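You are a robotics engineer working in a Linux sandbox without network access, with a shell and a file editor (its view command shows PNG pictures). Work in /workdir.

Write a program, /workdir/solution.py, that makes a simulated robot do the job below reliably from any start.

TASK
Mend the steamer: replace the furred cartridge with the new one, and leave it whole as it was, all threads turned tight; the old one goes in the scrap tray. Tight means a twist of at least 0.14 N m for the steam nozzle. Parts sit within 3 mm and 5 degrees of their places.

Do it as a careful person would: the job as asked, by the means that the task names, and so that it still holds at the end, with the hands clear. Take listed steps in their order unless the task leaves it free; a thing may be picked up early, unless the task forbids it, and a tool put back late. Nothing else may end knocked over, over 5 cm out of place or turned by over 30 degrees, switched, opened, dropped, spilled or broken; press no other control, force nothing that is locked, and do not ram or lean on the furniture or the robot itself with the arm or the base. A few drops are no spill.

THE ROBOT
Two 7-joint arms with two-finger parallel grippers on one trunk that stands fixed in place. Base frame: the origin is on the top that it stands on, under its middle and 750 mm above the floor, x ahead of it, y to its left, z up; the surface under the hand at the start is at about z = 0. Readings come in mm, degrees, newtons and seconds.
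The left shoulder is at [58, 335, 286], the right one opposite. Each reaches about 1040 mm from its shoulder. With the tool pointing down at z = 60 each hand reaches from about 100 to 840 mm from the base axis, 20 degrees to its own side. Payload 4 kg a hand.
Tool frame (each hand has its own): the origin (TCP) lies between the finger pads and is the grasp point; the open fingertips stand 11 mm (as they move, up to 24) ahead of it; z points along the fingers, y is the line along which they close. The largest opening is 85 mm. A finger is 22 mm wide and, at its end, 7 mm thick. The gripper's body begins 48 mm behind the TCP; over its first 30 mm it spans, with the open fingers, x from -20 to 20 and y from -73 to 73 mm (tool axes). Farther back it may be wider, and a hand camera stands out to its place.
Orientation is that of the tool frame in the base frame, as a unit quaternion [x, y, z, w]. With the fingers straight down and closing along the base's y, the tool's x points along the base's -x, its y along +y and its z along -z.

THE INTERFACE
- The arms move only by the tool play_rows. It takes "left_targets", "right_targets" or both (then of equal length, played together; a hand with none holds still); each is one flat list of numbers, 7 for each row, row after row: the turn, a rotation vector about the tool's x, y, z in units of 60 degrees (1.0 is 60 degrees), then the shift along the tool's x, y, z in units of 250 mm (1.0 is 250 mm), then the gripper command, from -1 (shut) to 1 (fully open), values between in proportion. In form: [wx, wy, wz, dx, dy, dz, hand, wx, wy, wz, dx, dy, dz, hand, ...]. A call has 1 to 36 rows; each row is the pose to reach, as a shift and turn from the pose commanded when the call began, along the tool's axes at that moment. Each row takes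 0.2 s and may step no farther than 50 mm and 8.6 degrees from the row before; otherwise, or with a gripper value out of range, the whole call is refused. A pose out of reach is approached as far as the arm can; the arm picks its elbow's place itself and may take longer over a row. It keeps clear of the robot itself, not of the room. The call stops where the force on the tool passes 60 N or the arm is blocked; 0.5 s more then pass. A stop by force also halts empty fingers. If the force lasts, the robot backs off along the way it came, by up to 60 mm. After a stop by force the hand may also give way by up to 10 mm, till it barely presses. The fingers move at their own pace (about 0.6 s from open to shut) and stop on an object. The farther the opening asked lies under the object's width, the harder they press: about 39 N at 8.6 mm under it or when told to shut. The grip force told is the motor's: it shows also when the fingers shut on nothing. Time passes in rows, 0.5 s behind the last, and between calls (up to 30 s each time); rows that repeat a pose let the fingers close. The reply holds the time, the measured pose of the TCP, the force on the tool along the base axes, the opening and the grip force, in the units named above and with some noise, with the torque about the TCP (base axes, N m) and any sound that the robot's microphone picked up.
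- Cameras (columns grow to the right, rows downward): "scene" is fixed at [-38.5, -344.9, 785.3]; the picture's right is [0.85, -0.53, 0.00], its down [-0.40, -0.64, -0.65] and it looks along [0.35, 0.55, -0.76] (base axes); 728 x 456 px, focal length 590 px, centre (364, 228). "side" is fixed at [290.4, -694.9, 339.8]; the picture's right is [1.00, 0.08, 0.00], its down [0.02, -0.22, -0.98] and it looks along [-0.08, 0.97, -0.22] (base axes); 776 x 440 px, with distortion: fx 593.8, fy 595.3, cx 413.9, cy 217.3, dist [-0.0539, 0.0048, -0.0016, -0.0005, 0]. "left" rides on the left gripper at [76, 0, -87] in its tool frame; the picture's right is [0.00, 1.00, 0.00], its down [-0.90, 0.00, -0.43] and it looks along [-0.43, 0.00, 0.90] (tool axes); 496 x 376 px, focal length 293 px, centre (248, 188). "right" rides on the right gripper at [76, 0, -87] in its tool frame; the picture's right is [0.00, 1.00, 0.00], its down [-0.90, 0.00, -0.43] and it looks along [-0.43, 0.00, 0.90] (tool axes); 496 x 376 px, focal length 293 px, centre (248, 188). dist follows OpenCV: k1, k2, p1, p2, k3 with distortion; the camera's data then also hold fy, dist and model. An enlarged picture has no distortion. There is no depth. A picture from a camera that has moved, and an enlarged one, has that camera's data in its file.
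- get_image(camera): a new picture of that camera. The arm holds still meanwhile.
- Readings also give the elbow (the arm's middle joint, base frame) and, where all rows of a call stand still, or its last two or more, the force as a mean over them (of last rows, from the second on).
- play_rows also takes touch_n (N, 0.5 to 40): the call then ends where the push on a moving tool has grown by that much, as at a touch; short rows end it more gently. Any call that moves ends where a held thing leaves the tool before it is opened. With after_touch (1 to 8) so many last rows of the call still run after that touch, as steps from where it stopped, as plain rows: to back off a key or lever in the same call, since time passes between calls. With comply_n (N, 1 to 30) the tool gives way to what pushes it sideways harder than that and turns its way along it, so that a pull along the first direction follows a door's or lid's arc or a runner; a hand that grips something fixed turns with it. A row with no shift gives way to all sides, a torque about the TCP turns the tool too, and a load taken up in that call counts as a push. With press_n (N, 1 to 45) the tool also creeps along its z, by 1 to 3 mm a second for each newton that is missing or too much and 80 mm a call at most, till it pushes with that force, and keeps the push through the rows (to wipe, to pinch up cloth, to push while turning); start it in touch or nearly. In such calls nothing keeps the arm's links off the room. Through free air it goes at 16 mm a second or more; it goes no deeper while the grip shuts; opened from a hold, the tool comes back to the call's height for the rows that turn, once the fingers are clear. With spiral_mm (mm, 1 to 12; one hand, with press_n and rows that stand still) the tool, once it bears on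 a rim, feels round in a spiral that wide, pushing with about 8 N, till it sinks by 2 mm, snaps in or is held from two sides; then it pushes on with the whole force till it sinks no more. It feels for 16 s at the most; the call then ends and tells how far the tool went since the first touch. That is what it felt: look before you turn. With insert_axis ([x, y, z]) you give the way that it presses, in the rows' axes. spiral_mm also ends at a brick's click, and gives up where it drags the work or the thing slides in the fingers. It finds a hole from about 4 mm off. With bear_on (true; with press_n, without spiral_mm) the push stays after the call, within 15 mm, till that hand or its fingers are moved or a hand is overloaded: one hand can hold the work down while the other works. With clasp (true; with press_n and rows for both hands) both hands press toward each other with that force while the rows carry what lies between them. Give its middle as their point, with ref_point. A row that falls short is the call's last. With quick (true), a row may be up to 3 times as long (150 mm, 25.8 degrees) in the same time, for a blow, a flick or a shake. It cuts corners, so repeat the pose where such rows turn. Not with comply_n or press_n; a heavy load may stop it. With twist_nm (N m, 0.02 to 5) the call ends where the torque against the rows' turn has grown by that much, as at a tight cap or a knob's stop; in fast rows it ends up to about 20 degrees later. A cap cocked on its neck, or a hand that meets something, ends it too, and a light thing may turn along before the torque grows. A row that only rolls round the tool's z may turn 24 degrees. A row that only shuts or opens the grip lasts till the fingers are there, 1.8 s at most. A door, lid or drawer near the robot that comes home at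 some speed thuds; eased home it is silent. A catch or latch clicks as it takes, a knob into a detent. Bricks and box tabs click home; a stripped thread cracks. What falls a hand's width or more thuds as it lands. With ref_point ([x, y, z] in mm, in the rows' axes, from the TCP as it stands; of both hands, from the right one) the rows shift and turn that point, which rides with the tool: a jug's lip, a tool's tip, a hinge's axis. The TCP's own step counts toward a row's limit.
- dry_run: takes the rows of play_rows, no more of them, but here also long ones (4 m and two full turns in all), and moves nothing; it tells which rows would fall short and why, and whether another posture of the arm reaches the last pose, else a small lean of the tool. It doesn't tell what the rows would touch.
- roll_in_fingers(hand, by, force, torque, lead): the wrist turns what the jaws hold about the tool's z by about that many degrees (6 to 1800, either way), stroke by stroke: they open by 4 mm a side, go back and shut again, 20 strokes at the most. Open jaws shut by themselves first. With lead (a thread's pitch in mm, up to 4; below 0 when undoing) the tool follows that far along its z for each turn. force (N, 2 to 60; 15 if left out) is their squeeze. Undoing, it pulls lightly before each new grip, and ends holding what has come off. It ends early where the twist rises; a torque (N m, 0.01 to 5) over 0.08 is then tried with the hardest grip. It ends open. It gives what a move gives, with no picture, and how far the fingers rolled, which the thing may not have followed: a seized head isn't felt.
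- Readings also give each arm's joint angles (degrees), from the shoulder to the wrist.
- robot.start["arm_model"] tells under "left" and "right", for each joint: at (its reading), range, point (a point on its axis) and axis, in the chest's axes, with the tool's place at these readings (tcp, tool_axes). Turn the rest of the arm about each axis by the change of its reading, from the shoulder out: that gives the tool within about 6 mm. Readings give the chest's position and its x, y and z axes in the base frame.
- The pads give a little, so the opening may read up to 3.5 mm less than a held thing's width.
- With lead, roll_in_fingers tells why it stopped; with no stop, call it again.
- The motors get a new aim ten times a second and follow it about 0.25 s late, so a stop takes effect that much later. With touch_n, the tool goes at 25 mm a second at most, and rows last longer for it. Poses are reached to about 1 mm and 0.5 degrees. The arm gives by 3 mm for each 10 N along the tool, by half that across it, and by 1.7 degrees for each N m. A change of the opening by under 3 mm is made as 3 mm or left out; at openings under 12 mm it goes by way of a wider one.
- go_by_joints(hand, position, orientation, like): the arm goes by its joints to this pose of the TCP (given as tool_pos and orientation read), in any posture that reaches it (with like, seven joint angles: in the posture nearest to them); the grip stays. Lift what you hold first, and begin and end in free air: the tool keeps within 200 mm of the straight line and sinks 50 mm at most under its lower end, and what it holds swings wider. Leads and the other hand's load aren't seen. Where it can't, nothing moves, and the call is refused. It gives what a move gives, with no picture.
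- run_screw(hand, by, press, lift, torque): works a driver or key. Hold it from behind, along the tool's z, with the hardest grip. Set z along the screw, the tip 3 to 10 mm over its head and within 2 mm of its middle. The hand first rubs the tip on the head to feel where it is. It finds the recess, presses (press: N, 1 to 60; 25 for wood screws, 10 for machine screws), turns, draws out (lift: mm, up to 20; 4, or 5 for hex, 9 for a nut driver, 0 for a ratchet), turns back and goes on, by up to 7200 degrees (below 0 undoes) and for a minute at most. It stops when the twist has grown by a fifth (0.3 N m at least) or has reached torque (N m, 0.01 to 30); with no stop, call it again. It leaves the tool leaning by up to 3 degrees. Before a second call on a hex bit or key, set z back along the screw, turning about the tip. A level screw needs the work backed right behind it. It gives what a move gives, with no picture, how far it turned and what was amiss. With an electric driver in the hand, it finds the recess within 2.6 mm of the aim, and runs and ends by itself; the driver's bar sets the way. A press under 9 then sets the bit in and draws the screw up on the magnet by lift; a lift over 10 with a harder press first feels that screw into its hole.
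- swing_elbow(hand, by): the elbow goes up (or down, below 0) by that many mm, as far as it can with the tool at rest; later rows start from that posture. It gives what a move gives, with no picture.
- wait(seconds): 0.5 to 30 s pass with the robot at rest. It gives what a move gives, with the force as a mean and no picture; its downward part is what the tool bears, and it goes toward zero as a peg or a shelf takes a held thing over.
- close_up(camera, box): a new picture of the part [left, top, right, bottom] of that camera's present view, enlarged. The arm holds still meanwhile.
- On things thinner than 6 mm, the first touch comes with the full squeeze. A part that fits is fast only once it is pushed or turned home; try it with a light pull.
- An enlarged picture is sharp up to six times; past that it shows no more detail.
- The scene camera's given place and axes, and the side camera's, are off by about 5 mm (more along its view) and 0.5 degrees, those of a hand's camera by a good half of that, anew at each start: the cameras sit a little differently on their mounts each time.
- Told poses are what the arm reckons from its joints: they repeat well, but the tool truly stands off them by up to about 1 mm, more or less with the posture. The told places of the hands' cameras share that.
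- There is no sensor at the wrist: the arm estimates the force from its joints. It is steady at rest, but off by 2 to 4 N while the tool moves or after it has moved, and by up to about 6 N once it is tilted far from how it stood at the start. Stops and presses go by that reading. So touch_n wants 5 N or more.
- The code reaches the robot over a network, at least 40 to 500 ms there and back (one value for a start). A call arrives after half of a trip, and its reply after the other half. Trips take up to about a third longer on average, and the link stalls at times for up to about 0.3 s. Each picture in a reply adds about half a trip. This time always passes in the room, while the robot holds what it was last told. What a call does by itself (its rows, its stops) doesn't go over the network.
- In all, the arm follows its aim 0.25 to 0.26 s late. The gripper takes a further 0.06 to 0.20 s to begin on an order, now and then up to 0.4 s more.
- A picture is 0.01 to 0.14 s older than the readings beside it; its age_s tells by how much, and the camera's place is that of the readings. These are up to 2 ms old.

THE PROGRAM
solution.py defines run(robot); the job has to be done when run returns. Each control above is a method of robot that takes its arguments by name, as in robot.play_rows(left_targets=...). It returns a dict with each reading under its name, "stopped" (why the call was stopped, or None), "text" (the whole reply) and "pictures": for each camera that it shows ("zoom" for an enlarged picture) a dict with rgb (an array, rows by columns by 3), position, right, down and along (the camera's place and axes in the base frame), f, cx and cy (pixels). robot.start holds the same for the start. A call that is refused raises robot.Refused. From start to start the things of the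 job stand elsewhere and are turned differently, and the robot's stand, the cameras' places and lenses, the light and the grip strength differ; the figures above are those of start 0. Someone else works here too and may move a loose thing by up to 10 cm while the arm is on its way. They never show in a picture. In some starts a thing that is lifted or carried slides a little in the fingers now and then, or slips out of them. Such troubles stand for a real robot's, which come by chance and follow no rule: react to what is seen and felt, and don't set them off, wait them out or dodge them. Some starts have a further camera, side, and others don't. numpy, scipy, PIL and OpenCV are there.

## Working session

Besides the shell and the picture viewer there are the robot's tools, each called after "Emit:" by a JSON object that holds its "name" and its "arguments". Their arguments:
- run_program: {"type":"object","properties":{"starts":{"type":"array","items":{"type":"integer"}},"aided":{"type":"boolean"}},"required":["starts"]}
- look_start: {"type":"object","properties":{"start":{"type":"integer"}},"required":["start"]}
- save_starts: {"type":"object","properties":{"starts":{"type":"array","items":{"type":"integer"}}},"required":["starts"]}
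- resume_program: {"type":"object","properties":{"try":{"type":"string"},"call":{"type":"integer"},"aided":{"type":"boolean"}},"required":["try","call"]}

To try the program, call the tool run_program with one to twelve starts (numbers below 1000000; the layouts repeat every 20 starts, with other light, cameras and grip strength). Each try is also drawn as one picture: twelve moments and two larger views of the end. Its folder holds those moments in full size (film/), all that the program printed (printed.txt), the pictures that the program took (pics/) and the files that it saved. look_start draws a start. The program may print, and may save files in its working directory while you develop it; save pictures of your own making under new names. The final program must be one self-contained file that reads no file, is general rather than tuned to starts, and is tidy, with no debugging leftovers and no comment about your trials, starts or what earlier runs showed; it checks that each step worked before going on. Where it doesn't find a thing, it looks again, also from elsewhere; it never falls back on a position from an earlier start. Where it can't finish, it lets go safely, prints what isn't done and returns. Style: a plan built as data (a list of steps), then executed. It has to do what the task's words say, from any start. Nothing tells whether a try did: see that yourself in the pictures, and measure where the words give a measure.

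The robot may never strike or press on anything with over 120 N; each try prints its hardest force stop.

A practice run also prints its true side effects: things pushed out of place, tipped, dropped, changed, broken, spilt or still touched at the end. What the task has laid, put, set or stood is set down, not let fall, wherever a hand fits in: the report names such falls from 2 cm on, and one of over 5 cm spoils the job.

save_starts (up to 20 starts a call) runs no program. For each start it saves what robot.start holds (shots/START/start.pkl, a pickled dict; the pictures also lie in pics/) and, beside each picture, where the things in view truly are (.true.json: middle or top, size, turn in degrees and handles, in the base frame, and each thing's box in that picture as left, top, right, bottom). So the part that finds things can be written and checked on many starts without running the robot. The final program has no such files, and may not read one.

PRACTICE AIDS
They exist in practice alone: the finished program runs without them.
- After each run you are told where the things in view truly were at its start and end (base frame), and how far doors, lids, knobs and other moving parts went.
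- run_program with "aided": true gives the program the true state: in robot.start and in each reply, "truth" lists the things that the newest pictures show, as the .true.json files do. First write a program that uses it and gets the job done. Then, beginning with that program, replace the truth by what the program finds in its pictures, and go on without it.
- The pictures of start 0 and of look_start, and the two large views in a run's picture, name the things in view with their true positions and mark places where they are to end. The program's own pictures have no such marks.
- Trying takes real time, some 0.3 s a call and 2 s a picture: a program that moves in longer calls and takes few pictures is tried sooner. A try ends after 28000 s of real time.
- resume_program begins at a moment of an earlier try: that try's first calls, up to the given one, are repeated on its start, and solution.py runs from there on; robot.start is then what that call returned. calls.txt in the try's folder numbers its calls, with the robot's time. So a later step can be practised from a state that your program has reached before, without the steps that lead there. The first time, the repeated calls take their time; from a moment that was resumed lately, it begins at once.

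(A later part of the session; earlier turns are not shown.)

```bash
cd /workdir/dev; cat p5_job.py
```

```text
# ---------------------------------------------------------------- the job

HOVER = 70.0
LOW_THINGS = 110.0  # the height that is allowed for whatever else stands among the parts
STROKE = 176.0
YAWS = range(-165, 181, 15)
SURE = 0.55         # quality of a fit, for a part where it is expected
CONVINCING = 0.68   # and for one anywhere else
NEAR_SEAT = 20.0    # of the nozzle's turn; from here on it is felt home
HARD_STOP = 0.6     # torque over that of free turning: met once
STEADY_STOP = 0.22  # or kept up over many degrees
DOUBT = 0.3         # cost of each mm by which a hand enters space that was not seen empty
REST = np.array([330.0, 620.0, 380.0])
MEETINGS = [np.array([380.0, 110.0, 215.0]), np.array([330.0, 100.0, 260.0])]
LOOKOUTS = [(np.array([x, y, z], float), tool_axes(yaw, turn(yaw * UP) @ [0, pitch, 0]))
            for x, y, z, yaw, pitch in [(335, 20, 415, 0, 22), (300, 165, 350, 0, 20),
                                        (340, -170, 380, -15, 20), (250, 100, 340, -180, 10),
                                        (280, -150, 340, -180, 10)]]


class Choice(namedtuple("Choice", "cost arm position axes opening")):
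    """A pose that a hand might take."""

    def like(self, other):
        return (self.arm is other.arm and np.linalg.norm(self.position - other.position) < 20
                and np.linalg.norm(turn_between(self.axes, other.axes)) < 20)


class Job:
    """What is known of the table, and the steps that work on it."""

    def __init__(self, robot):
        self.link = Link(robot)
        self.arm, self.idle = Arm(self.link, "right"), Arm(self.link, "left")
        self.poses = {}     # of the parts that are in no hand, as last seen
        self.mounted = [BASE, OLD, NOZZLE, DOME]
        self.tray = None
        self.table = TableMap()
        self.spoilt = []    # places where the hand or a part has met something unforeseen

    # ---- moving among the things

    def bodies(self, without=None):
        """Points on each of the things whose place is known."""
        bodies = [pose.place(part.surface) for part, pose in self.poses.items()
                  if part is not without]
        if self.tray is not None:
            rim = np.linspace(self.tray, np.roll(self.tray, 1, axis=0), 30).reshape(-1, 3)
            bodies.append(np.vstack([rim - drop * UP for drop in (0, 10, 20)]))
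        return bodies

    def obstacles(self, without=None):
        column = circles([(48, z) for z in range(0, 260, 12)], 32)
        columns = [at_height(arm.shoulder, 0) + column for arm in (self.arm, self.idle)]
        return np.vstack(self.bodies(without) + columns)

    def safe_height(self, *all_axes):
        tops = [pose.place(part.surface)[:, 2].max() for part, pose in self.poses.items()]
        hang = max(self.arm.hang(axes) for axes in (*all_axes, tool_axes(0)))
        return max([LOW_THINGS, *tops]) + 14 + hang

    def rise(self, *all_axes):
        arm = self.arm
        height = self.safe_height(arm.axes, *all_axes)
        if arm.position[2] < height - 4:
            arm.move(at_height(arm.position, height), step=15)

    def travel(self, position, axes):
        """Goes up, across over everything, and down to a pose."""
        arm = self.arm
        height = self.safe_height(arm.axes, axes)
        if apart(position, arm.position) > 8 or np.linalg.norm(turn_between(arm.axes, axes)) > 8:
            self.rise(axes)
            arm.move(at_height(position, max(height, position[2])), axes, step=25)
        elif position[2] < arm.position[2]:
            arm.move(at_height(position, max(position[2], min(height, arm.position[2]))), axes)
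        else:
            arm.move(position, axes)
        if apart(position, arm.position) > 12 or (
                arm.position[2] > position[2] + 0.5 and not arm.feel(position)):
            self.spoilt.append((position, axes))
            raise Trouble(f"something is in the way of the {arm.name} arm")

    def rate(self, arm, options, opening, without=None):
        """Those (cost, position, axes) options that leave a hand room, at their full cost."""
        points = self.obstacles(without)
        for cost, position, axes in options:
            roll = abs(wrapped(yaw_and_lean(axes)[0] - arm.easy_yaw(position)))
            room = clearance(position, axes, opening, points)
            tried = sum(np.linalg.norm(np.cross(position - place, way[:, 2])) < 15
                        and angle_between(axes[:, 1], way[:, 1]) < 25 for place, way in self.spoilt)
            if roll < 150 and room > 1:
                cost += 0.1 * max(roll - 100, 0) + 15 * tried - min(room, 14)
                yield Choice(cost, arm, position, axes, opening)

    def choose(self, choices, purpose):
        """The cheapest choice that its arm can reach, which then is the arm at work."""
        failed = []
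        for choice in sorted(choices, key=lambda entry: entry.cost):
            if len(failed) < 90 and not any(choice.like(other) for other in failed):
                if choice.arm is not self.arm:
                    self.change_arms()
                height = self.safe_height(self.arm.axes, choice.axes)
                if self.arm.reaches(choice.position, choice.axes, height, HOVER):
                    return choice
                failed.append(choice)
        raise Trouble(f"there is no way to {purpose}")

    def rest(self, arm):
        """Takes an arm out to its side, above all things, and there brings its elbow up."""
        position = REST * [1, arm.side, 1]
        axes = tool_axes(arm.easy_yaw(position))
        if arm.position[2] < 320:
            arm.move(at_height(arm.position, 330))
        if np.linalg.norm(arm.position - position) > 5:
            arm.move(position, axes)
        like = [-arm.side * bearing_of(position - arm.shoulder), 10, 0, 85, 0, 85, 0]
        for _ in range(4):
            if np.abs(arm.read("joint angles") - like).max() > 50:
                with contextlib.suppress(Trouble):
                    arm.go_by_joints(position, axes, like)

    def change_arms(self):
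        self.rest(self.arm)
        self.arm, self.idle = self.idle, self.arm

    def suit_arm_to(self, place):
        """Changes arms if the other one reaches a place with more ease."""
        if self.idle.strain(place) < self.arm.strain(place):
            if self.arm.held:
                self.set_aside(self.arm.held)
            self.change_arms()

    # ---- seeing

    def look(self, points=None, margin=15.0):
        view = self.arm.look(points, margin)
        if self.arm.held:
            view.block(self.arm.held_pose().place(self.arm.held.surface * 1.03))
        return view

    def note(self, part, pose):
        """Keeps a part's pose; a part of the steamer tells where all of it is."""
        if part in self.mounted:
            for other in self.mounted:
                z = self.poses[other].foot[2] if other in self.poses else other.seat_z
                self.poses[other] = Pose(at_height(pose.foot, z))
        elif (part in CARTRIDGES and pose.tilt < 25 and pose.foot[2] < NECK_Z - 6
              and apart(pose.at(part.length), self.poses[BASE].foot) < 9):
            self.mounted.append(part)
            self.poses[part] = Pose(at_height(self.poses[BASE].foot, pose.foot[2]))
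        else:
            self.poses[part] = pose

    def levels(self, part):
        if part in self.mounted:
            return [self.poses[part].foot[2] if part in self.poses else part.seat_z]
        return [0.0, PLATE_Z, part.seat_z]

    def sight(self, part, guess=None):
        """Measures a part near a guess, by a close look. Returns whether it is there."""
        expected, guess = guess is None, guess or self.poses[part]
        loose = part not in self.mounted
        view = self.look(guess.place(NECK.points if part is BASE else part.surface))
        if part is BASE and len(self.mounted) > 1:
            view.block(guess.place(circles([(18.5, NECK_Z), (18.5, 98)])))
        freedom = ANY_WAY if loose else ON_LEVEL if self.arm.calibrated else UPRIGHT
        pose, quality = fit(view, part.shapes, guess, freedom)
        if quality < 0.8:
            pose, quality = best([(pose, quality), spot(view, part, self.levels(part), freedom)])
        expected &= apart(pose.at(part.middle), guess.at(part.middle)) < 12
        if (quality < (SURE if expected else CONVINCING)
                or not -12 < pose.place(part.surface)[:, 2].min() < 140):
            return False
        if part in CARTRIDGES and pose.axis @ (guess.axis if part is NEW else UP) < 0:
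            pose = pose.flipped(part.length)
        if part is NEW:
            pose = stripes_down(view, pose)
        if pose.tilt < 9 and part is not DOME:
            pose = Pose(pose.at(0.85 * part.length) - 0.85 * part.length * UP)
        elif pose.tilt > 165:
            pose = Pose(pose.foot, -UP)
        self.note(part, pose)
        return True

    def search(self, found_in, what):
        """Looks from here and then from each lookout, till found_in likes a view."""
        arm = self.arm
        self.rise()
        if found_in(self.look()):
            return
        for position, axes in LOOKOUTS:
            if arm.side > 0:
                mirror = np.diag([1.0, -1.0, 1.0])
                position, axes = mirror @ position, mirror @ axes @ mirror
            arm.move(position, axes)
            if found_in(self.look()):
                return
        raise Trouble(f"the {what} is nowhere to be seen")

    def part_in(self, view, part):
        """Takes a close look at each place where the view may show the part."""
        tried = []
        for guess in guesses(view, part, self.levels(part), part not in self.mounted):
            pixel = view.project(guess.at(part.middle))
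            if len(tried) < 4 and all(np.linalg.norm(pixel - other) > 15 for other in tried):
                tried.append(pixel)
                if self.sight(part, guess):
                    return True
        return False

    def find(self, part):
        self.search(lambda view: self.part_in(view, part), part.name)

    def known(self, part):
        """The pose of a part, which is searched for if there is none."""
        if part not in self.poses:
            self.find(part)
        return self.poses[part]

    def tray_in(self, view):
        rim = spot_tray(view)
        self.tray = self.tray if rim is None else rim
        return rim is not None

    def viewpoints(self, place):
        """The (cost, position, axes) from which the camera sees a place past what is held."""
        arm, height = self.arm, max(self.safe_height(), 165)
        yaw = arm.yaw if arm.held is DOME else arm.easy_yaw(place)
        asides = {None: [(0, 0), (0, 90), (0, -90)], DOME: [(0, 165), (0, -165)]}
        for off, aside in itertools.product(YAWS, asides.get(arm.held, [(45, 0)])):
            axes = tool_axes(yaw + off)
            position = at_height(place - axes[:, :2] @ aside, height)
            cost = abs(off) / 15 + abs(aside[1]) / 30 + apart(position, arm.position) / 200
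            yield cost, position, axes

    def visit(self, part):
        """Measures a part from close by."""
        for _ in range(3):
            before = self.known(part).at(part.middle)
            choice = self.choose(self.rate(self.arm, self.viewpoints(before), self.arm.opening),
                                 f"get near the {part.name}")
            self.travel(choice.position, choice.axes)
            if not self.sight(part):
                self.find(part)
            elif apart(before, self.poses[part].at(part.middle)) < 15:
                return
        raise Trouble(f"the {part.name} does not stay where it was seen")

    def measure_steamer(self):
        """Visits the part by which the steamer is best seen as it now is."""
        self.visit(next((part for part in (DOME, NOZZLE) if part in self.mounted), BASE))

    def calibrate(self, hand):
        """Finds how the camera sits on a hand, by views of the dome's knob from several sides."""
        if self.arm.name != hand:
            self.change_arms()
        self.measure_steamer()
        arm, pose, sightings = self.arm, self.poses[DOME], []
        low = pose.at(DOME.length)[2] + 18
        yaw = arm.easy_yaw(pose.foot)
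        for roll, aside, up in [(-88, 0, HOVER), (-88, 0, 0), (88, 0, 0), (88, 40, HOVER)]:
            axes = tool_axes(yaw + roll)
            arm.move(at_height(pose.foot - aside * axes[:, 0], low + up), axes)
            view = arm.look(pose.place(KNOB.points))
            seen, quality = fit(view, [KNOB], pose, UPRIGHT, reaches=(9, 5, 2.5, 1.2, 1))
            if quality < SURE:
                raise Trouble("the dome's knob is no longer in view")
            sightings.append((view, seen.at(KNOB.middle)))
        mount, middle, miss = camera_mount(sightings, pose.at(KNOB.middle)[2])
        if miss > 1.0:
            raise Trouble("the views of the steamer do not agree")
        arm.mount, arm.calibrated = mount, True
        self.note(DOME, Pose(middle))

    # ---- taking hold

    def top_grasps(self, part, pose, yaw):
        """The ways to take a part by its top, best at a yaw."""
        slants = (0,) if part in self.mounted else (0, 18, -18, 33, -33)
        for off, slant in itertools.product(YAWS, slants):
            axes = tool_axes(yaw + off, swing(UP, pose.axis)) @ turn([0, slant, 0])
            cost = (abs(off) / 60 + abs(slant) / (8 if pose.tilt > 12 else 2)
                    + angle_between(axes[:, 2], -UP) / 10)
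            yield cost, pose.at(part.grip_at - 12) - (12 + abs(slant) / 9) * axes[:, 2], axes

    @staticmethod
    def side_grasps(part, pose):
        """The ways to take a part that does not stand across it, near its foot."""
        across = unit(-UP + pose.axis[2] * pose.axis + 1e-3 * level(0))
        rounds, leans = range(-30, 31, 15), (0, 15, 30)
        if pose.tilt > 130:
            rounds, leans = range(0, 360, 20), (30, 45, 60)
        heights = (10,) if part is NOZZLE else (20, 14)
        for about, lean, sign, height, depth in itertools.product(
                rounds, leans, (1, -1), heights, (12, 9)):
            straight = turn(about * pose.axis) @ across
            closing = unit(np.cross(straight, pose.axis))
            fingers = turn(lean * closing) @ straight
            cost = (angle_between(fingers, -UP) / 8 + (sign < 0)
                    + (heights[0] - height + 12 - depth) / 3)
            yield cost, pose.at(height) - depth * fingers, finger_axes(fingers, sign * closing)

    @staticmethod
    def end_grasps(part, pose):
        """The ways to take a lying part by its two ends, only to lay it down elsewhere."""
        if abs(pose.tilt - 90) < 25:
            for sign, about in itertools.product((1, -1), range(-48, 49, 12)):
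                fingers = turn(about * pose.axis) @ unit(-UP + pose.axis[2] * pose.axis)
                position = pose.at(part.length / 2) - (6 + abs(about) / 16) * fingers
                yield 10 + abs(about) / 12, position, finger_axes(fingers, sign * pose.axis)
< truncated lines 313-447 >
...r
        giver.move(giver.position - 80 * giver.axes[:, 2], step=15)
        self.rest(giver)

    @staticmethod
    def end_on(part, pose, giver_axes):
        """The grasp from the top on a part that the other hand holds near its foot."""
        closing = unit(np.cross(giver_axes[:, 2], pose.axis))
        return pose.at(max(part.grip_at, part.length - 3)), finger_axes(-pose.axis, closing)

    # ---- setting down

    def carrying(self, place, yaw):
        """The tool's pose with the held part standing on a place, or lying if held by its ends."""
        arm, axes = self.arm, tool_axes(yaw)
        if arm.holds_by_ends():
            return place + arm.held.radius * UP - axes @ arm.hold.at(arm.held.middle), axes
        axes = turn(swing(axes @ arm.hold.axis, UP)) @ axes
        return place - axes @ arm.hold.foot, axes

    def lower_onto(self, place, yaw, above):
        """Lowers the held part toward a place. Returns how far short of it the part stops."""
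        position, axes = self.carrying(place, yaw)
        self.travel(position + above * UP, axes)
        self.arm.feel(position - 8 * UP, step=2)
        return self.arm.measured()[0][2] - position[2]

    def release(self):
        """Opens the fingers and lifts them clear."""
        arm, part = self.arm, self.arm.held
        self.poses[part] = arm.held_pose()
        arm.let_go()
        arm.move(arm.position - HOVER * arm.axes[:, 2], step=15)

    def set_down(self, places):
        """Sets the held part down on that one of the (cost, place) pairs which suits best."""
        arm, part = self.arm, self.arm.held
        arm.measure_hold()
        options = [(cost + abs(off) / 15, *self.carrying(place, arm.yaw + off))
                   for cost, place in places for off in YAWS]
        _, _, position, axes, _ = self.choose(
            self.rate(arm, options, opening_for(arm.read("grip_width"))),
            f"set down the {part.name}")
        place = at_height(arm.hold.moved(position, axes).at(part.middle), places[0][1][2])
        self.travel(at_height(position, self.safe_height(axes)), axes)
        arm.measure_hold()
        if self.lower_onto(place, arm.yaw, above=20) > 8:
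            self.spoilt.append((position, axes))
            raise Trouble(f"the {part.name} met something above its place")
        self.release()

    def bare_places(self, part, margin=0.0):
        """(cost, place) pairs on the bare table, near the steamer and out of the way."""
        places = np.array([(x, y, 0.0) for x in range(170, 480, 10) for y in range(-420, 430, 10)])
        reach = np.linalg.norm((places - self.arm.shoulder)[:, :2], axis=1)
        places = places[(reach > 265) & (reach < 620)]
        known = cKDTree(self.obstacles()[:, :2]).query(places[:, :2])[0]
        for other, pose in self.poses.items():
            keep_off = other.radius + (90 if other in CARTRIDGES else 0)
            distance = np.linalg.norm((places - pose.foot)[:, :2], axis=1)
            known = np.minimum(known, distance - keep_off)
        for place, _ in self.spoilt:
            known = np.minimum(known, np.linalg.norm((places - place)[:, :2], axis=1) + 10)
        for tolerance in TableMap.TOLERANCES:
            room = np.minimum(self.table.room(places, tolerance) + 8, known) - part.radius - margin
            cost = np.linalg.norm(places - self.poses[BASE].foot, axis=1) - 2 * np.minimum(room, 45)
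            order = [index for index in np.argsort(cost) if room[index] > 18]
            if order:
                return [((cost[index] - cost.min()) / 20, places[index]) for index in order[:40:8]]
        return []

    # ---- the steps

    def survey(self):
        views = []
        for position, axes in LOOKOUTS[:3]:
            self.arm.move(position, axes)
            views.append(self.look())
            if NEW not in self.poses:
                self.part_in(views[-1], NEW)
            if self.tray is None:
                self.tray_in(views[-1])
        self.known(NEW)
        if self.tray is None:
            self.search(self.tray_in, "scrap tray")
        for view in views:
            self.table.add(view, self.bodies())

    def set_aside(self, part):
        self.pick_up(part)
        self.set_down(self.bare_places(part))
        if not self.sight(part) or self.poses[part].tilt > 8:
            raise Trouble(f"the {part.name} does not stand where it was put")

    def wind(self, part, angle, **options):
        """Turns the gripped nozzle on its thread. Returns False if a twist ended that."""
        arm, before = self.arm, self.arm.axes
        free = arm.roll(angle, THREAD_LEAD * angle * UP, **options)
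        rise = THREAD_LEAD * (angle if free else -turn_between(before, arm.axes)[2])
        self.poses[part] = Pose(self.poses[part].at(rise))
        return free

    def grip_anew(self, part, angle, first_place):
        """Opens after a stroke, rolls back, and shuts over the axis that the hand went round."""
        arm = self.arm
        middle = (first_place + arm.measured()[0]) / 2
        arm.let_go()
        arm.roll(angle, at_height(middle - arm.position, 0))
        arm.shut_on(part)

    def unscrew(self, part):
        self.grasp(part, roll=-STROKE / 2)
        arm = self.arm
        for stroke in range(12):
            first_place = arm.measured()[0]
            self.wind(part, STROKE, step=15 if stroke else 8)
            if self.poses[part].foot[2] > NOZZLE_LOOSE_Z:
                self.poses[part] = Pose(at_height(self.poses[part].foot, NOZZLE_LOOSE_Z))
                hold, start = self.poses[part].seen_from(*arm.measured()), arm.position
                if arm.move(start + 10 * UP, step=1, touch_n=TOUCH):
                    self.take(part)
                    arm.hold = hold
                    return
                arm.move(start)
            self.grip_anew(part, -STROKE, first_place)
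        raise Trouble(f"the {part.name} does not come off")

    def scrap(self, part):
        self.suit_arm_to(self.tray.mean(0))
        self.pick_up(part)
        arm = self.arm
        for _ in range(3):
            before = self.tray.mean(0)
            axes = tool_axes(arm.easy_yaw(before))
            self.travel(at_height(before - 50 * axes[:, 0], self.safe_height(axes)), axes)
            self.search(self.tray_in, "scrap tray")
            if apart(before, self.tray.mean(0)) < 20:
                break
        middle = at_height(self.tray.mean(0), TRAY_FLOOR_Z)
        self.set_down([(0, middle), *((3, middle + 15 * level(way)) for way in range(0, 360, 60))])
        if not self.lies_in_tray(part):
            raise Trouble(f"the {part.name} is not in the tray")

    def lies_in_tray(self, part):
        self.visit(part)
        self.search(self.tray_in, "scrap tray")
        middle = self.poses[part].at(part.middle)
        rim = self.tray[:, :2].astype(np.float32)
        return cv2.pointPolygonTest(rim, middle[:2].tolist(), True) > 10 and middle[2] < 55

    def inspect_tray(self, part):
        self.suit_arm_to(self.tray.mean(0))
        if self.arm.held or not self.lies_in_tray(part):
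            self.scrap(part)

    def over_steamer(self, part, z):
        """Brings the part, held truly, to the steamer. Returns where its foot goes, and the yaw."""
        for _ in range(3):
            self.pick_up(part)
            if self.arm.holds_truly():
                self.measure_steamer()
                self.arm.measure_hold()
            if self.arm.holds_truly():
                return at_height(self.poses[BASE].foot, z), self.arm.yaw
            self.set_aside(part)
        raise Trouble(f"the {part.name} sits askew in the fingers")

    def insert(self, part):
        if part is not self.arm.held:
            self.known(part)
        if part not in self.mounted:
            foot, yaw = self.over_steamer(part, part.seat_z)
            arm, depth = self.arm, NECK_Z - part.seat_z
            if self.lower_onto(foot, yaw, above=depth + 10) > depth - 6:
                arm.bear(30, spiral_mm=4)
            if arm.held_pose().foot[2] > NECK_Z - 6:
                raise Trouble(f"the {part.name} does not go into the neck")
            arm.bear(30)
            self.release()
            self.mounted.append(part)
            self.poses[part] = Pose(foot)
        for force in (35, 45):
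            self.measure_steamer()
            proud = self.press(part, force)
            if proud < -5:
                self.mounted.remove(part)
                del self.poses[part]
                raise Trouble(f"the {part.name} is not in the neck")
            if proud < 2:
                return
        raise Trouble(f"the {part.name} does not go home")

    def press(self, part, force):
        """Pushes on a part with the shut fingers. Returns how far over its seat it then is."""
        arm, reach = self.arm, part.length + fingertips(0)
        top = at_height(self.poses[part].foot, part.seat_z + reach)
        self.travel(top + 45 * UP, tool_axes(arm.yaw))
        arm.grip(0.0)
        if not arm.feel(top - 12 * UP, step=2):
            arm.bear(force)
        proud = arm.position[2] - top[2]
        arm.move(top + 45 * UP, step=10)
        arm.grip(opening_for(part.width))
        arm.reckon(anew=True)
        return proud

    def put_on(self, part, z, above):
        """Sets a part on the steamer, lets it settle, and sees that it sits in the middle."""
        foot, yaw = self.over_steamer(part, z)
        short = self.lower_onto(foot, yaw, above)
        if short > 7:
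            raise Trouble(f"the {part.name} does not go down on the steamer")
        if part is DOME:
            self.arm.bear(25)
        self.release()
        view = self.look(Pose(foot).place(part.surface))
        pose, quality = fit(view, part.shapes, Pose(foot), ON_LEVEL)
        if quality < SURE or apart(pose.foot, foot) > 2.5:
            raise Trouble(f"the {part.name} sits askew")
        self.mounted.append(part)
        self.poses[part] = Pose(foot)

    def screw_on(self, part):
        if part not in self.mounted:
            self.put_on(part, NOZZLE_LOOSE_Z, above=40)
        self.grasp(part, roll=STROKE / 2)
        arm, tight = self.arm, self.run_down(part)
        arm.let_go()
        arm.move(arm.position + HOVER * UP, step=15)
        seat = Pose(at_height(self.poses[part].foot, part.seat_z))
        view = self.look(seat.place(part.surface))
        pose, quality = best(fit(view, part.shapes, Pose(seat.at(up)), UPRIGHT) for up in (0, 6))
        proud = pose.foot[2] - part.seat_z if quality > SURE else 0
        self.poses[part] = Pose(seat.at(proud if proud > 4 else 0))
        if proud > 4:
            self.unscrew(part)
            raise Trouble(f"the {part.name} has not gone down its thread")
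        if not tight:
            raise Trouble(f"the {part.name} is not tight")

    def turn_left(self, part):
        """The angle that the nozzle has yet to turn to its seat, by count."""
        return (self.poses[part].foot[2] - part.seat_z) / THREAD_LEAD

    def run_down(self, part):
        """Screws the gripped nozzle down, stroke by stroke. Returns whether it got tight."""
        while self.turn_left(part) > -150:
            first_place, before = self.arm.measured()[0], self.turn_left(part)
            angle = min(STROKE, before - NEAR_SEAT)
            if angle < 5 or not self.wind(part, -angle, step=8, twist_nm=0.5):
                if abs(angle) > 5:      # the count is out, and the nozzle may bear on its seat
                    self.wind(part, NEAR_SEAT, step=4)
                if self.tighten(part):
                    return True
            self.grip_anew(part, before - self.turn_left(part), first_place)
        return False

    def tighten(self, part):
        """Turns on degree by degree. Returns whether the torque rose over that of free turning."""
        twists = []
        while len(twists) < 3 * NEAR_SEAT:
            self.wind(part, -1.0, step=0.5)
            twists.append(self.arm.twist())
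            rise = np.array(twists[6:]) - np.median(twists[:6])
            steady = (rise > STEADY_STOP).sum() >= 12 and self.turn_left(part) < -10
            if steady or (rise > HARD_STOP).any():
                return True
        return False

    def press_on(self, part):
        if part not in self.mounted:
            self.link.sounds.clear()
            self.put_on(part, part.seat_z, above=15)
        for force in (25, 35, 45, None):
            if any("snap" in sound or "click" in sound for sound in self.link.sounds):
                return
            if force:
                self.press(part, force)
        raise Trouble(f"the {part.name} does not snap home")

    def withdraw(self):
        self.rest(self.arm)
        self.rest(self.idle)

    # ---- when a step goes wrong

    def recover(self):
        """Draws the hands back from whatever they touch; what is held stays held."""
        for arm in (self.idle, self.arm):
            if not arm.held and arm.opening < 50:
                arm.grip(max(opening_for(arm.read("grip_width")), 56))
            if arm.position[2] < 300:
                arm.move(arm.position - 50 * arm.axes[:, 2], step=10)
            if arm is self.idle:
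                self.rest(arm)

    def give_up(self):
        """Sets down what is held and takes the hands away."""
        if self.arm.held:
            self.set_down(self.bare_places(self.arm.held))
        self.rest(self.arm)


Step = namedtuple("Step", "name action arguments", defaults=[()])

PLAN = [
    Step("take the arms out to the sides", Job.withdraw),
    Step("true up the left camera", Job.calibrate, ["left"]),
    Step("true up the right camera", Job.calibrate, ["right"]),
    Step("look over the table", Job.survey),
    Step("set the dome aside", Job.set_aside, [DOME]),
    Step("unscrew the nozzle", Job.unscrew, [NOZZLE]),
    Step("set the nozzle aside", Job.set_aside, [NOZZLE]),
    Step("put the old cartridge in the scrap tray", Job.scrap, [OLD]),
    Step("push the new cartridge home", Job.insert, [NEW]),
    Step("screw the nozzle on tight", Job.screw_on, [NOZZLE]),
    Step("press the dome on", Job.press_on, [DOME]),
    Step("see that the old cartridge is still in the tray", Job.inspect_tray, [OLD]),
    Step("take the hands away", Job.withdraw),
]
ATTEMPTS = 8


def attempt(name, action, *arguments):
    try:
        action(*arguments)
    except Exception as trouble:
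        print(f"{name}: {trouble}")
        return False
    return True


def run(robot):
    job = Job(robot)
    for number, step in enumerate(PLAN):
        for _ in range(ATTEMPTS):
            if attempt(step.name, step.action, job, *step.arguments):
                break
            attempt("draw back", job.recover)
        else:
            attempt("let go", job.give_up)
            print("Not done:", "; ".join(left.name for left in PLAN[number:]))
            return
    print("The steamer is mended.")
```

```bash
cd /workdir/dev; sed -n 305,452p p5_job.py
```

```text
    @staticmethod
    def end_grasps(part, pose):
        """The ways to take a lying part by its two ends, only to lay it down elsewhere."""
        if abs(pose.tilt - 90) < 25:
            for sign, about in itertools.product((1, -1), range(-48, 49, 12)):
                fingers = turn(about * pose.axis) @ unit(-UP + pose.axis[2] * pose.axis)
                position = pose.at(part.length / 2) - (6 + abs(about) / 16) * fingers
                yield 10 + abs(about) / 12, position, finger_axes(fingers, sign * pose.axis)

    def wary(self, options, opening):
        """The options, each dearer for how far the hand goes where something may stand."""
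        hand = hand_corners(opening)
        for cost, position, axes in options:
            points = position + hand @ axes.T
            doubt = self.table.doubt(points[points[:, 2] < LOW_THINGS + 15]).max(initial=0)
            touches = sum(apart(position, place) < 80 for place, _ in self.spoilt)
            yield cost + DOUBT * (1 + touches) * doubt, position, axes

    def grasps(self, arm, part, roll):
        """All choices by which an arm might take a part."""
        pose, opening = self.poses[part], opening_for(part.width)
        if pose.tilt < 35 or part is DOME:
            kinds = [(self.top_grasps(part, pose, arm.easy_yaw(pose.foot) + roll), opening)]
        else:
            wide = opening_for(part.length)
            kinds = [(self.wary(self.side_grasps(part, pose), opening), opening),
                     (self.wary(self.end_grasps(part, pose), wide), wide)]
        extra = 10 * (arm is self.idle) + arm.strain(pose.foot) / 20
        return [choice._replace(cost=choice.cost + extra)
                for options, width in kinds for choice in self.rate(arm, options, width, part)]

    def line_up(self, part, roll):
        """Brings an open hand to hover over a part. Returns the pose in which to shut it."""
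        for _ in range(5):
            self.suit_arm_to(self.known(part).foot)
            if apart(self.arm.position, self.poses[part].foot) > 120:
                self.visit(self.seen_by(part))
            before = self.poses[part]
            choices = self.grasps(self.arm, part, roll) + self.grasps(self.idle, part, roll)
            try:
                _, arm, position, axes, arm.opening = self.choose(choices, f"take the {part.name}")
            except Trouble:
                if part not in self.mounted:
                    del self.poses[part]
                raise
            self.travel(position - HOVER * axes[:, 2], axes)
            if not self.sight(self.seen_by(part)):
                self.find(self.seen_by(part))
                continue
            after = self.poses[part]
            if after.near(before, part.middle, 9, 9):
                rotation = turn(swing(before.axis, after.axis))
                return after.foot + rotation @ (position - before.foot), rotation @ axes
        raise Trouble(f"the {part.name} does not stay where it was seen")

    def seen_by(self, part):
        """A cartridge in the steamer is found by the neck round it."""
        return BASE if part in self.mounted and part in CARTRIDGES else part

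    def grasp(self, part, roll=0.0):
        """Shuts a hand on a part where it is."""
        position, axes = self.line_up(part, roll)
        arm, before = self.arm, self.poses[part]
        arm.move(position - HOVER * axes[:, 2], axes)
        if not arm.feel(position):
            self.spoilt.append((position, axes))
            raise Trouble(f"the fingers met something on their way to the {part.name}")
        if not self.sight(self.seen_by(part)):
            self.spoilt.append((position, axes))
            raise Trouble(f"the {part.name} is not between the fingers")
        after = self.poses[part]
        shift = at_height(after.at(part.grip_at) - before.at(part.grip_at), 0)
        if np.linalg.norm(shift) > 12 or angle_between(after.axis, before.axis) > 30:
            raise Trouble(f"the {part.name} has been moved")
        if part in self.mounted:
            arm.move(position + shift, axes)
        arm.shut_on(part, by_ends=abs(axes[:, 1] @ before.axis) > 0.8)

    def take(self, part):
        """From here on the grasped part rides with the hand."""
        arm = self.arm
        arm.held, arm.hold = part, self.poses.pop(part).seen_from(*arm.measured())
        if part in self.mounted:
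            self.mounted.remove(part)

    def lift(self, part):
        """Draws a grasped part out of its place, and puts it back if more comes along."""
        arm, pose, mounted = self.arm, self.poses[part], list(self.mounted)
        start, away = arm.position, unit(UP + pose.axis) if pose.tilt < 45 else UP
        self.take(part)
        if arm.holds_by_ends():
            away = -arm.axes[:, 2]
        arm.move(start + 16 * away, step=2)
        arm.move(start + 60 * away, step=4)
        if arm.read("contact_force")[2] < -15:
            arm.feel(start, step=2)
            self.release()
            self.mounted, self.poses[part] = mounted, pose
            raise Trouble(f"the {part.name} is stuck")
        self.rise()

    def pick_up(self, part):
        """Leaves a part in the hand at work, held by its top and clear of all else."""
        if self.arm.held is not part:
            self.grasp(part)
            self.lift(part)
        if self.arm.holds_by_ends():
            self.set_down(self.bare_places(part, margin=35))
            self.grasp(part)
            self.lift(part)
        if self.arm.holds_by_ends():
            raise Trouble(f"the {part.name} can only be had by its ends")
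        if angle_between(self.arm.hold.axis, -UP) > 45:
            self.hand_over(part)

    def hand_over(self, part):
        """The other hand takes a part, held across, by its top."""
        giver, taker = self.arm, self.idle
        giver.measure_hold()
        for meeting, bearing in itertools.product(MEETINGS, (90, 120, 60, 145)):
            half = np.radians(angle_between(giver.hold.axis, -UP) / 2)
            across = np.sin(half) * level(taker.side * bearing)
            axes = Rotation.align_vectors([across + np.cos(half) * UP, across - np.cos(half) * UP],
                                          [giver.hold.axis, UP])[0].as_matrix()
            position = meeting * [1, taker.side, 1]
            taken = self.end_on(part, giver.hold.moved(position, axes), axes)
            if giver.reaches(position, axes, 0, 0) and taker.reaches(*taken, 0, HOVER):
                break
        else:
            raise Trouble("the hands cannot meet")
        self.travel(position, axes)
        position, axes = self.end_on(part, giver.held_pose(), giver.axes)
        taker.opening = opening_for(part.width)
        taker.move(position - HOVER * axes[:, 2], axes)
        giver.measure_hold()
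        position, axes = self.end_on(part, giver.held_pose(), giver.axes)
        taker.move(position - 45 * axes[:, 2], axes)
        if not taker.feel(position):
            raise Trouble("the hands met too soon")
        taker.shut_on(part)
        taker.held, taker.hold = part, giver.held_pose().seen_from(*taker.measured())
        giver.let_go()
        self.arm, self.idle = taker, giver
        giver.move(giver.position - 80 * giver.axes[:, 2], step=15)
        self.rest(giver)

    @staticmethod
    def end_on(part, pose, giver_axes):
```

```bash
cd /workdir/dev; cat p4_arm.py; sed -n 175,251p p3_find.py
```

```text
# ---------------------------------------------------------------- the arms

FULL_OPENING = 85.0
TOUCH = 10.0
EASY_REACH = (270.0, 700.0)     # from the shoulder, as seen from above
HAND_BODY = np.array([[[-20, -73, -100], [20, 73, -48]],      # links
                      [[-46, -46, -320], [46, 46, -95]],      # wrist
                      [[40, -25, -120], [107, 25, -76]],      # camera
                      [[-62, -20, -120], [-38, 20, -78]],     # box opposite the camera
                      [[40, -30, -200], [85, 30, -160]]], float)


class Trouble(Exception):
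    """Something is not as it should be; the step begins afresh."""


def fingertips(opening):
    """How far the fingertips stand ahead of the grasp point."""
    return np.interp(opening, [0, 34, 54, FULL_OPENING], [24, 22.7, 19.6, 11])


def opening_for(width):
    return min(width + 22, FULL_OPENING)


def finger_boxes(opening):
    """The fingers as boxes in the tool frame, each a lowest and a highest corner."""
    half, tip = opening / 2, fingertips(opening)
    finger = np.array([[[-11, half, tip - 16], [11, half + 8, tip]],
                       [[-12, half, tip - 46], [12, half + 14, tip - 16]],
                       [[-20, half, tip - 75], [20, half + 33, tip - 46]]])
    return np.concatenate([finger, np.sort(finger * [1, -1, 1], axis=1)])


def hand_boxes(opening):
    return np.concatenate([finger_boxes(opening), HAND_BODY])


def hand_corners(opening):
    return np.vstack([corners(box) for box in hand_boxes(opening)])


def clearance(position, axes, opening, points):
    """How near a hand in this pose comes to the points or the table."""
    boxes = hand_boxes(opening)
    local = (points[np.linalg.norm(points - position, axis=1) < 330] - position) @ axes
    gaps = np.maximum(np.maximum(boxes[:, :1] - local, local - boxes[:, 1:]), 0)
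    lowest = position[2] + (boxes * axes[2]).min(1).sum(1).min()
    return min(np.linalg.norm(gaps, axis=-1).min(initial=100.0), 2 * (lowest - 4))


class Link:
    """The robot, its latest readings and the sounds that it has heard."""

    def __init__(self, robot):
        self.robot, self.reading, self.sounds = robot, robot.start, []

    def call(self, control, **arguments):
        try:
            reply = getattr(self.robot, control)(**arguments)
        except self.robot.Refused as refusal:
            raise Trouble(f"{control} was refused: {refusal}") from refusal
        if "left_tool_pos" in reply:
            self.reading = reply
        self.sounds += re.findall(r"heard: (.*)", reply["text"])
        return reply


class Arm:
    """One arm: the pose it was last told, its camera and what it holds."""

    def __init__(self, link, name):
        self.link, self.name, self.side = link, name, 1 if name == "left" else -1
        joints = np.array(link.robot.start["arm_model"][name]["point"])
        self.shoulder = joints[1] + link.reading["chest position"]
        self.position, self.axes = self.measured()
        self.readings = 1   # how many readings the told pose is reckoned from
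        self.opening = FULL_OPENING
        self.held, self.hold = None, None
        self.mount, self.calibrated = np.zeros(6), False
        self.plain = View(link.robot.start["pictures"][name], self.mount)
        self.camera_at = self.axes.T @ (self.plain.position - self.position)
        self.camera_axes = self.axes.T @ self.plain.axes

    def read(self, name):
        return np.array(self.link.reading[f"{self.name}_{name}"], float)

    def measured(self):
        return self.read("tool_pos"), Rotation.from_quat(self.read("orientation")).as_matrix()

    @property
    def yaw(self):
        return yaw_and_lean(self.axes)[0]

    def easy_yaw(self, position):
        """The yaw at which the last joint is in the middle of its range."""
        return bearing_of(position - self.shoulder) + 180

    def strain(self, position):
        """How far a place lies outside the ring in which the arm works with ease."""
        reach = apart(position, self.shoulder)
        return abs(reach - np.clip(reach, *EASY_REACH))

    def hang(self, axes):
        """How far the fingers, or what they hold, reach below the grasp point."""
        points = [hand_corners(0), hand_corners(FULL_OPENING)]
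        if self.held:
            points.append(self.hold.place(self.held.surface))
        return -(np.vstack(points) @ axes[2]).min()

    def way(self, start, end, shares):
        """Points on the line between two places, which bows out where it passes the shoulder."""
        points = start + np.outer(shares, end - start)
        outward = (points - self.shoulder) * [1, 1, 0]
        reach = np.linalg.norm(outward, axis=1, keepdims=True)
        least = min(reach[0, 0], reach[-1, 0], 340) - 3
        return points + outward * np.maximum(least / reach - 1, 0)

    def path(self, start, position, axes, step, turn_step):
        """Poses from a start to a pose, turning the way that the last joint has room for."""
        (yaw, lean), (end_yaw, end_lean) = yaw_and_lean(start[1]), yaw_and_lean(axes)
        change = wrapped(end_yaw - yaw)
        roll = change - self.side * self.read("joint angles")[6] - wrapped(
            self.easy_yaw(position) - self.easy_yaw(self.position))
        if abs(roll) > 180 and abs(change) > 0.1:
            change -= 360 * np.sign(roll)
        legs = np.diff(self.way(start[0], position, np.linspace(0, 1, 41)), axis=0)
        count = int(1 + max(len(legs) * np.linalg.norm(legs, axis=1).max() / step,
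                            (abs(change) + np.linalg.norm(end_lean - lean)) / turn_step) - 1e-6)
        shares = np.linspace(0, 1, max(count, 1) + 1)
        return [(point, tool_axes(yaw + share * change, lean + share * (end_lean - lean)))
                for share, point in zip(shares, self.way(start[0], position, shares))][1:]

    def rows(self, poses):
        rows, last = [], np.zeros(3)
        for position, axes in poses:
            vector = turn_between(self.axes, axes)
            if vector @ last < 0 and np.linalg.norm(last) > 90:
                vector -= 360 * unit(vector)
            shift = self.axes.T @ (position - self.position)
            rows += [*vector / 60, *shift / 250, 2 * self.opening / FULL_OPENING - 1]
            last = vector
        return {f"{self.name}_targets": [float(value) for value in rows]}

    def reaches(self, position, axes, height, back):
        """Whether the arm can go across at a height and come to a pose along the tool's axis."""
        hover = position - back * axes[:, 2]
        start = (at_height(self.position, max(self.position[2], height)), self.axes)
        across = self.path(start, at_height(hover, max(hover[2], height)), axes, 80, 30)
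        rows = self.rows([start, *across, (hover, axes), (position, axes)])
        return "fall short" not in self.link.call("dry_run", **rows)["text"]

    def play(self, poses, **options):
        """Plays the poses as rows. Returns False if a touch or a twist ended them early."""
        size = 36 if np.linalg.norm(turn_between(self.axes, poses[0][1])) < 4.5 else 21
        for first in range(0, len(poses), size):
            chunk = poses[first:first + size]
            reply = self.link.call("play_rows", **self.rows(chunk), **options)
            self.position, self.axes = chunk[-1]
            short = "out of reach" in reply["text"]
            if reply["stopped"] or short or "press_n" in options:
                self.reckon(anew=True)
            elif (len(chunk) > 2 and (self.opening or self.held)
                  and np.linalg.norm(self.read("contact_force")) < 8):
                self.reckon(anew=np.linalg.norm(self.measured()[0] - self.position) > 3)
            if self.held and self.read("grip_width") < self.held.width - 12:
                part, self.held = self.held, None
                raise Trouble(f"the {part.name} has slipped out of the fingers")
            if reply["stopped"] and not options:
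                raise Trouble(f"the {self.name} arm was stopped: {reply['stopped']}")
            if reply["stopped"] or short:
                return False
        return True

    def reckon(self, anew):
        """Keeps the told pose a running mean of the readings, which wander round it."""
        position, axes = self.measured()
        self.readings = 1 if anew else min(self.readings + 1, 6)
        self.position = self.position + (position - self.position) / self.readings
        self.axes = self.axes @ turn(turn_between(self.axes, axes) / self.readings)

    def move(self, position, axes=None, step=30.0, **options):
        axes = self.axes if axes is None else axes
        poses = self.path((self.position, self.axes), position, axes, step, 8.0)
        return self.play(poses, **options)

    def go_by_joints(self, position, axes, like):
        self.link.call("go_by_joints", hand=self.name, like=like, position=position.tolist(),
                       orientation=Rotation.from_matrix(axes).as_quat().tolist())
        self.reckon(anew=True)

    def feel(self, position, step=5.0):
        """Goes straight to a place unless it meets something. Returns whether it got there.

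        The force reading drifts, so a touch counts only if it comes again at once.
        """
        while not self.move(position, step=step, touch_n=TOUCH):
            touched = self.position
            probe = touched + unit(position - touched) * min(7, np.linalg.norm(position - touched))
            if not self.move(probe, step=1.0, touch_n=TOUCH):
                return False
        return True

    def bear(self, force, **options):
        """Pushes along the tool's axis with a force, till the tool sinks no more."""
        for _ in range(8):
            before = self.position
            self.play([(self.position, self.axes)] * 10, press_n=force, **options)
            if options or (self.position - before) @ self.axes[:, 2] < 0.5:
                return

    def roll(self, angle, shift, step=22.0, **options):
        """Turns the tool about its own axis, anticlockwise as seen from behind it."""
        shares = np.linspace(0, 1, int(np.ceil(abs(angle) / step)) + 1)[1:]
        return self.play([(self.position + share * shift, self.axes @ turn(-share * angle * UP))
                          for share in shares], **options)

    def twist(self):
        """The torque against a clockwise turn, as seen from above."""
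        return self.read("wrist_torque")[2]

    def grip(self, opening):
        self.opening = opening
        self.play([(self.position, self.axes)])

    def shut_on(self, part, by_ends=False):
        self.grip(0.0)
        width = self.read("grip_width")
        if abs(width - (part.length - 2 if by_ends else part.width)) > 5:
            raise Trouble(f"the fingers shut to {width:.0f} mm, not on the {part.name}")

    def let_go(self):
        self.held = None
        self.grip(opening_for(self.read("grip_width")))

    def look(self, points=None, margin=15.0):
        """A picture from the hand's camera, enlarged round the points if there are any."""
        if points is None:
            picture = self.link.call("get_image", camera=self.name)["pictures"][self.name]
        else:
            box = self.box_round(points, margin)
            picture = self.link.call("close_up", camera=self.name, box=box)["pictures"]["zoom"]
        view = View(picture, self.mount)
        position, axes = self.measured()
        for box in finger_boxes(self.read("grip_width")):
            view.block(position + corners(box + [[-1], [1]]) @ axes.T)
        return view

    def box_round(self, points, margin):
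        position, axes = self.measured()
        plain = self.plain
        plain.position, plain.axes = position + axes @ self.camera_at, axes @ self.camera_axes
        pixels = np.clip(plain.project(points), 0, plain.size)
        span = np.ptp(pixels, axis=0) + 2 * margin * plain.scale(points.mean(0))
        size = plain.size * np.clip((span / plain.size).max(), 1 / 6, 1)
        corner = np.clip((pixels.min(0) + pixels.max(0) - size) / 2, 0, plain.size - size)
        return [int(value) for value in (*corner, *(corner + size))]

    def held_pose(self):
        return self.hold.moved(*self.measured())

    def holds_by_ends(self):
        return abs(self.hold.axis[1]) > 0.8

    def holds_truly(self):
        """Whether the held part lies along the tool's axis."""
        at_pads = self.hold.at(self.held.grip_at - 12)
        return angle_between(self.hold.axis, -UP) < 12 and abs(at_pads[0]) < 4

    def measure_hold(self):
        """Sees how the held part sits in the fingers, since it may have slid."""
        part, pose = self.held, self.held_pose()
        view = self.look(pose.place(part.surface))
        found, quality = fit(view, part.shapes, pose, leeway((0.1, 1, 5), (0.2,) * 3, self.axes))
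        for slide, slant in itertools.product((0, 8, 16), (0, 8, -8, 18, -18)):
            if quality < 0.85:
                rotation = turn(slant * self.axes[:, 1])
                start = pose.moved(self.position - rotation @ self.position, rotation)
                start.foot += slide * self.axes[:, 2]
                other = fit(view, part.shapes, start, leeway((5, 1, 5), (1, 6, 1), self.axes))
                if other[1] > quality + 0.1:
                    found, quality = other
        if quality > 0.4:
            self.hold = found.seen_from(*self.measured())

        miss = np.abs(np.sort(box[1]) - TRAY_SIDES).max()
        if miss < least:
            best, least = np.array([at_height(xy, TRAY_RIM_Z) for xy in cv2.boxPoints(box)]), miss
    return best


class TableMap:
    """Where views have shown the table bare, and so the air before it empty.

    A sharp shadow looks like a thing, so it is mapped with several tolerances for edges.
    """

    TOLERANCES = (0.03, 0.05, 0.1, 0.15)
    CELL, ORIGIN, CELLS = 4.0, np.array([-100.0, -700.0]), (225, 350)
    PATCH, PASSAGE = 45.0, 18.0     # least radii of plain patches, and of what leads on from them

    def __init__(self):
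        self.bare = {tolerance: np.zeros(self.CELLS, bool) for tolerance in self.TOLERANCES}
        self.hidden = []    # for each view: its eye, and how far each cell is from a bare one

    def depth(self, cells):
        return self.CELL * ndimage.distance_transform_edt(cells)

    def sample(self, values, places):
        return View.sample(values, ((places[:, :2] - self.ORIGIN) / self.CELL)[:, ::-1])

    def add(self, view, known):
        """Takes in a view. What the known bodies, each given by points, cover is in no doubt."""
        grid = np.zeros((*self.CELLS, 3))
        grid[..., :2] = self.ORIGIN + self.CELL * np.moveaxis(np.indices(self.CELLS), 0, -1)
        colour = np.log(cv2.GaussianBlur(view.rgb, (0, 0), 1.0) + 8)
        slope, hue_slope = (np.linalg.norm(np.gradient(image, axis=(0, 1)), axis=0).max(-1)
                            for image in (colour, colour - colour.mean(-1, keepdims=True)))
        shown = view.shows(grid)
        for tolerance in self.TOLERANCES:
            edges = (slope > tolerance) | (hue_slope > 0.012 + tolerance / 15)
            edges = cv2.dilate(edges.astype(np.uint8), np.ones((3, 3), np.uint8))
            plain = shown & (view.sample(edges, view.project(grid), order=0) == 0)
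            radii = self.depth(plain)
            middles = ndimage.binary_propagation(radii > self.PATCH, mask=radii > self.PASSAGE)
            bare = plain & (self.depth(~middles) <= self.PASSAGE)
            self.bare[tolerance] |= bare
            if tolerance == self.TOLERANCES[1]:
                for points in known:
                    view.block(points)
                covered = view.shows(grid) != shown
                self.hidden.append((view.position, self.depth(~(bare | covered))))

    def room(self, places, tolerance):
        """How far each place on the table lies from all that is not bare."""
        return self.sample(self.depth(self.bare[tolerance]), places)

    def doubt(self, points):
        """How deep each point lies in space that no view has seen through."""
        return np.min([self.sample(depth, eye + (points - eye) * eye[2] / (eye[2] - points[:, 2:]))
                       for eye, depth in self.hidden], axis=0)


def camera_mount(sightings, height):
    """How the camera sits off its told place, from views of one point from several sides.

    Returns that mount, the point, and the most by which a view disagrees with them.
    """
    pixels = [view.project(point) for view, point in sightings]
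    middle = at_height(np.mean([point for _, point in sightings], axis=0), height)
    spread = np.array([2, 2, 3, 0.3, 0.3, 0.3, 30, 30])

    def misses(values):
        point, parts = middle + at_height(values[6:], 0), []
        for (view, _), pixel in zip(sightings, pixels):
            view.correct(values[:6])
            parts.append((view.project(point) - pixel) / view.scale(point))
        return np.concatenate(parts)

    values = least_squares(lambda v: np.append(misses(v) / 0.15, v / spread), np.zeros(8)).x
    return values[:6], middle + at_height(values[6:], 0), np.abs(misses(values)).max()
```

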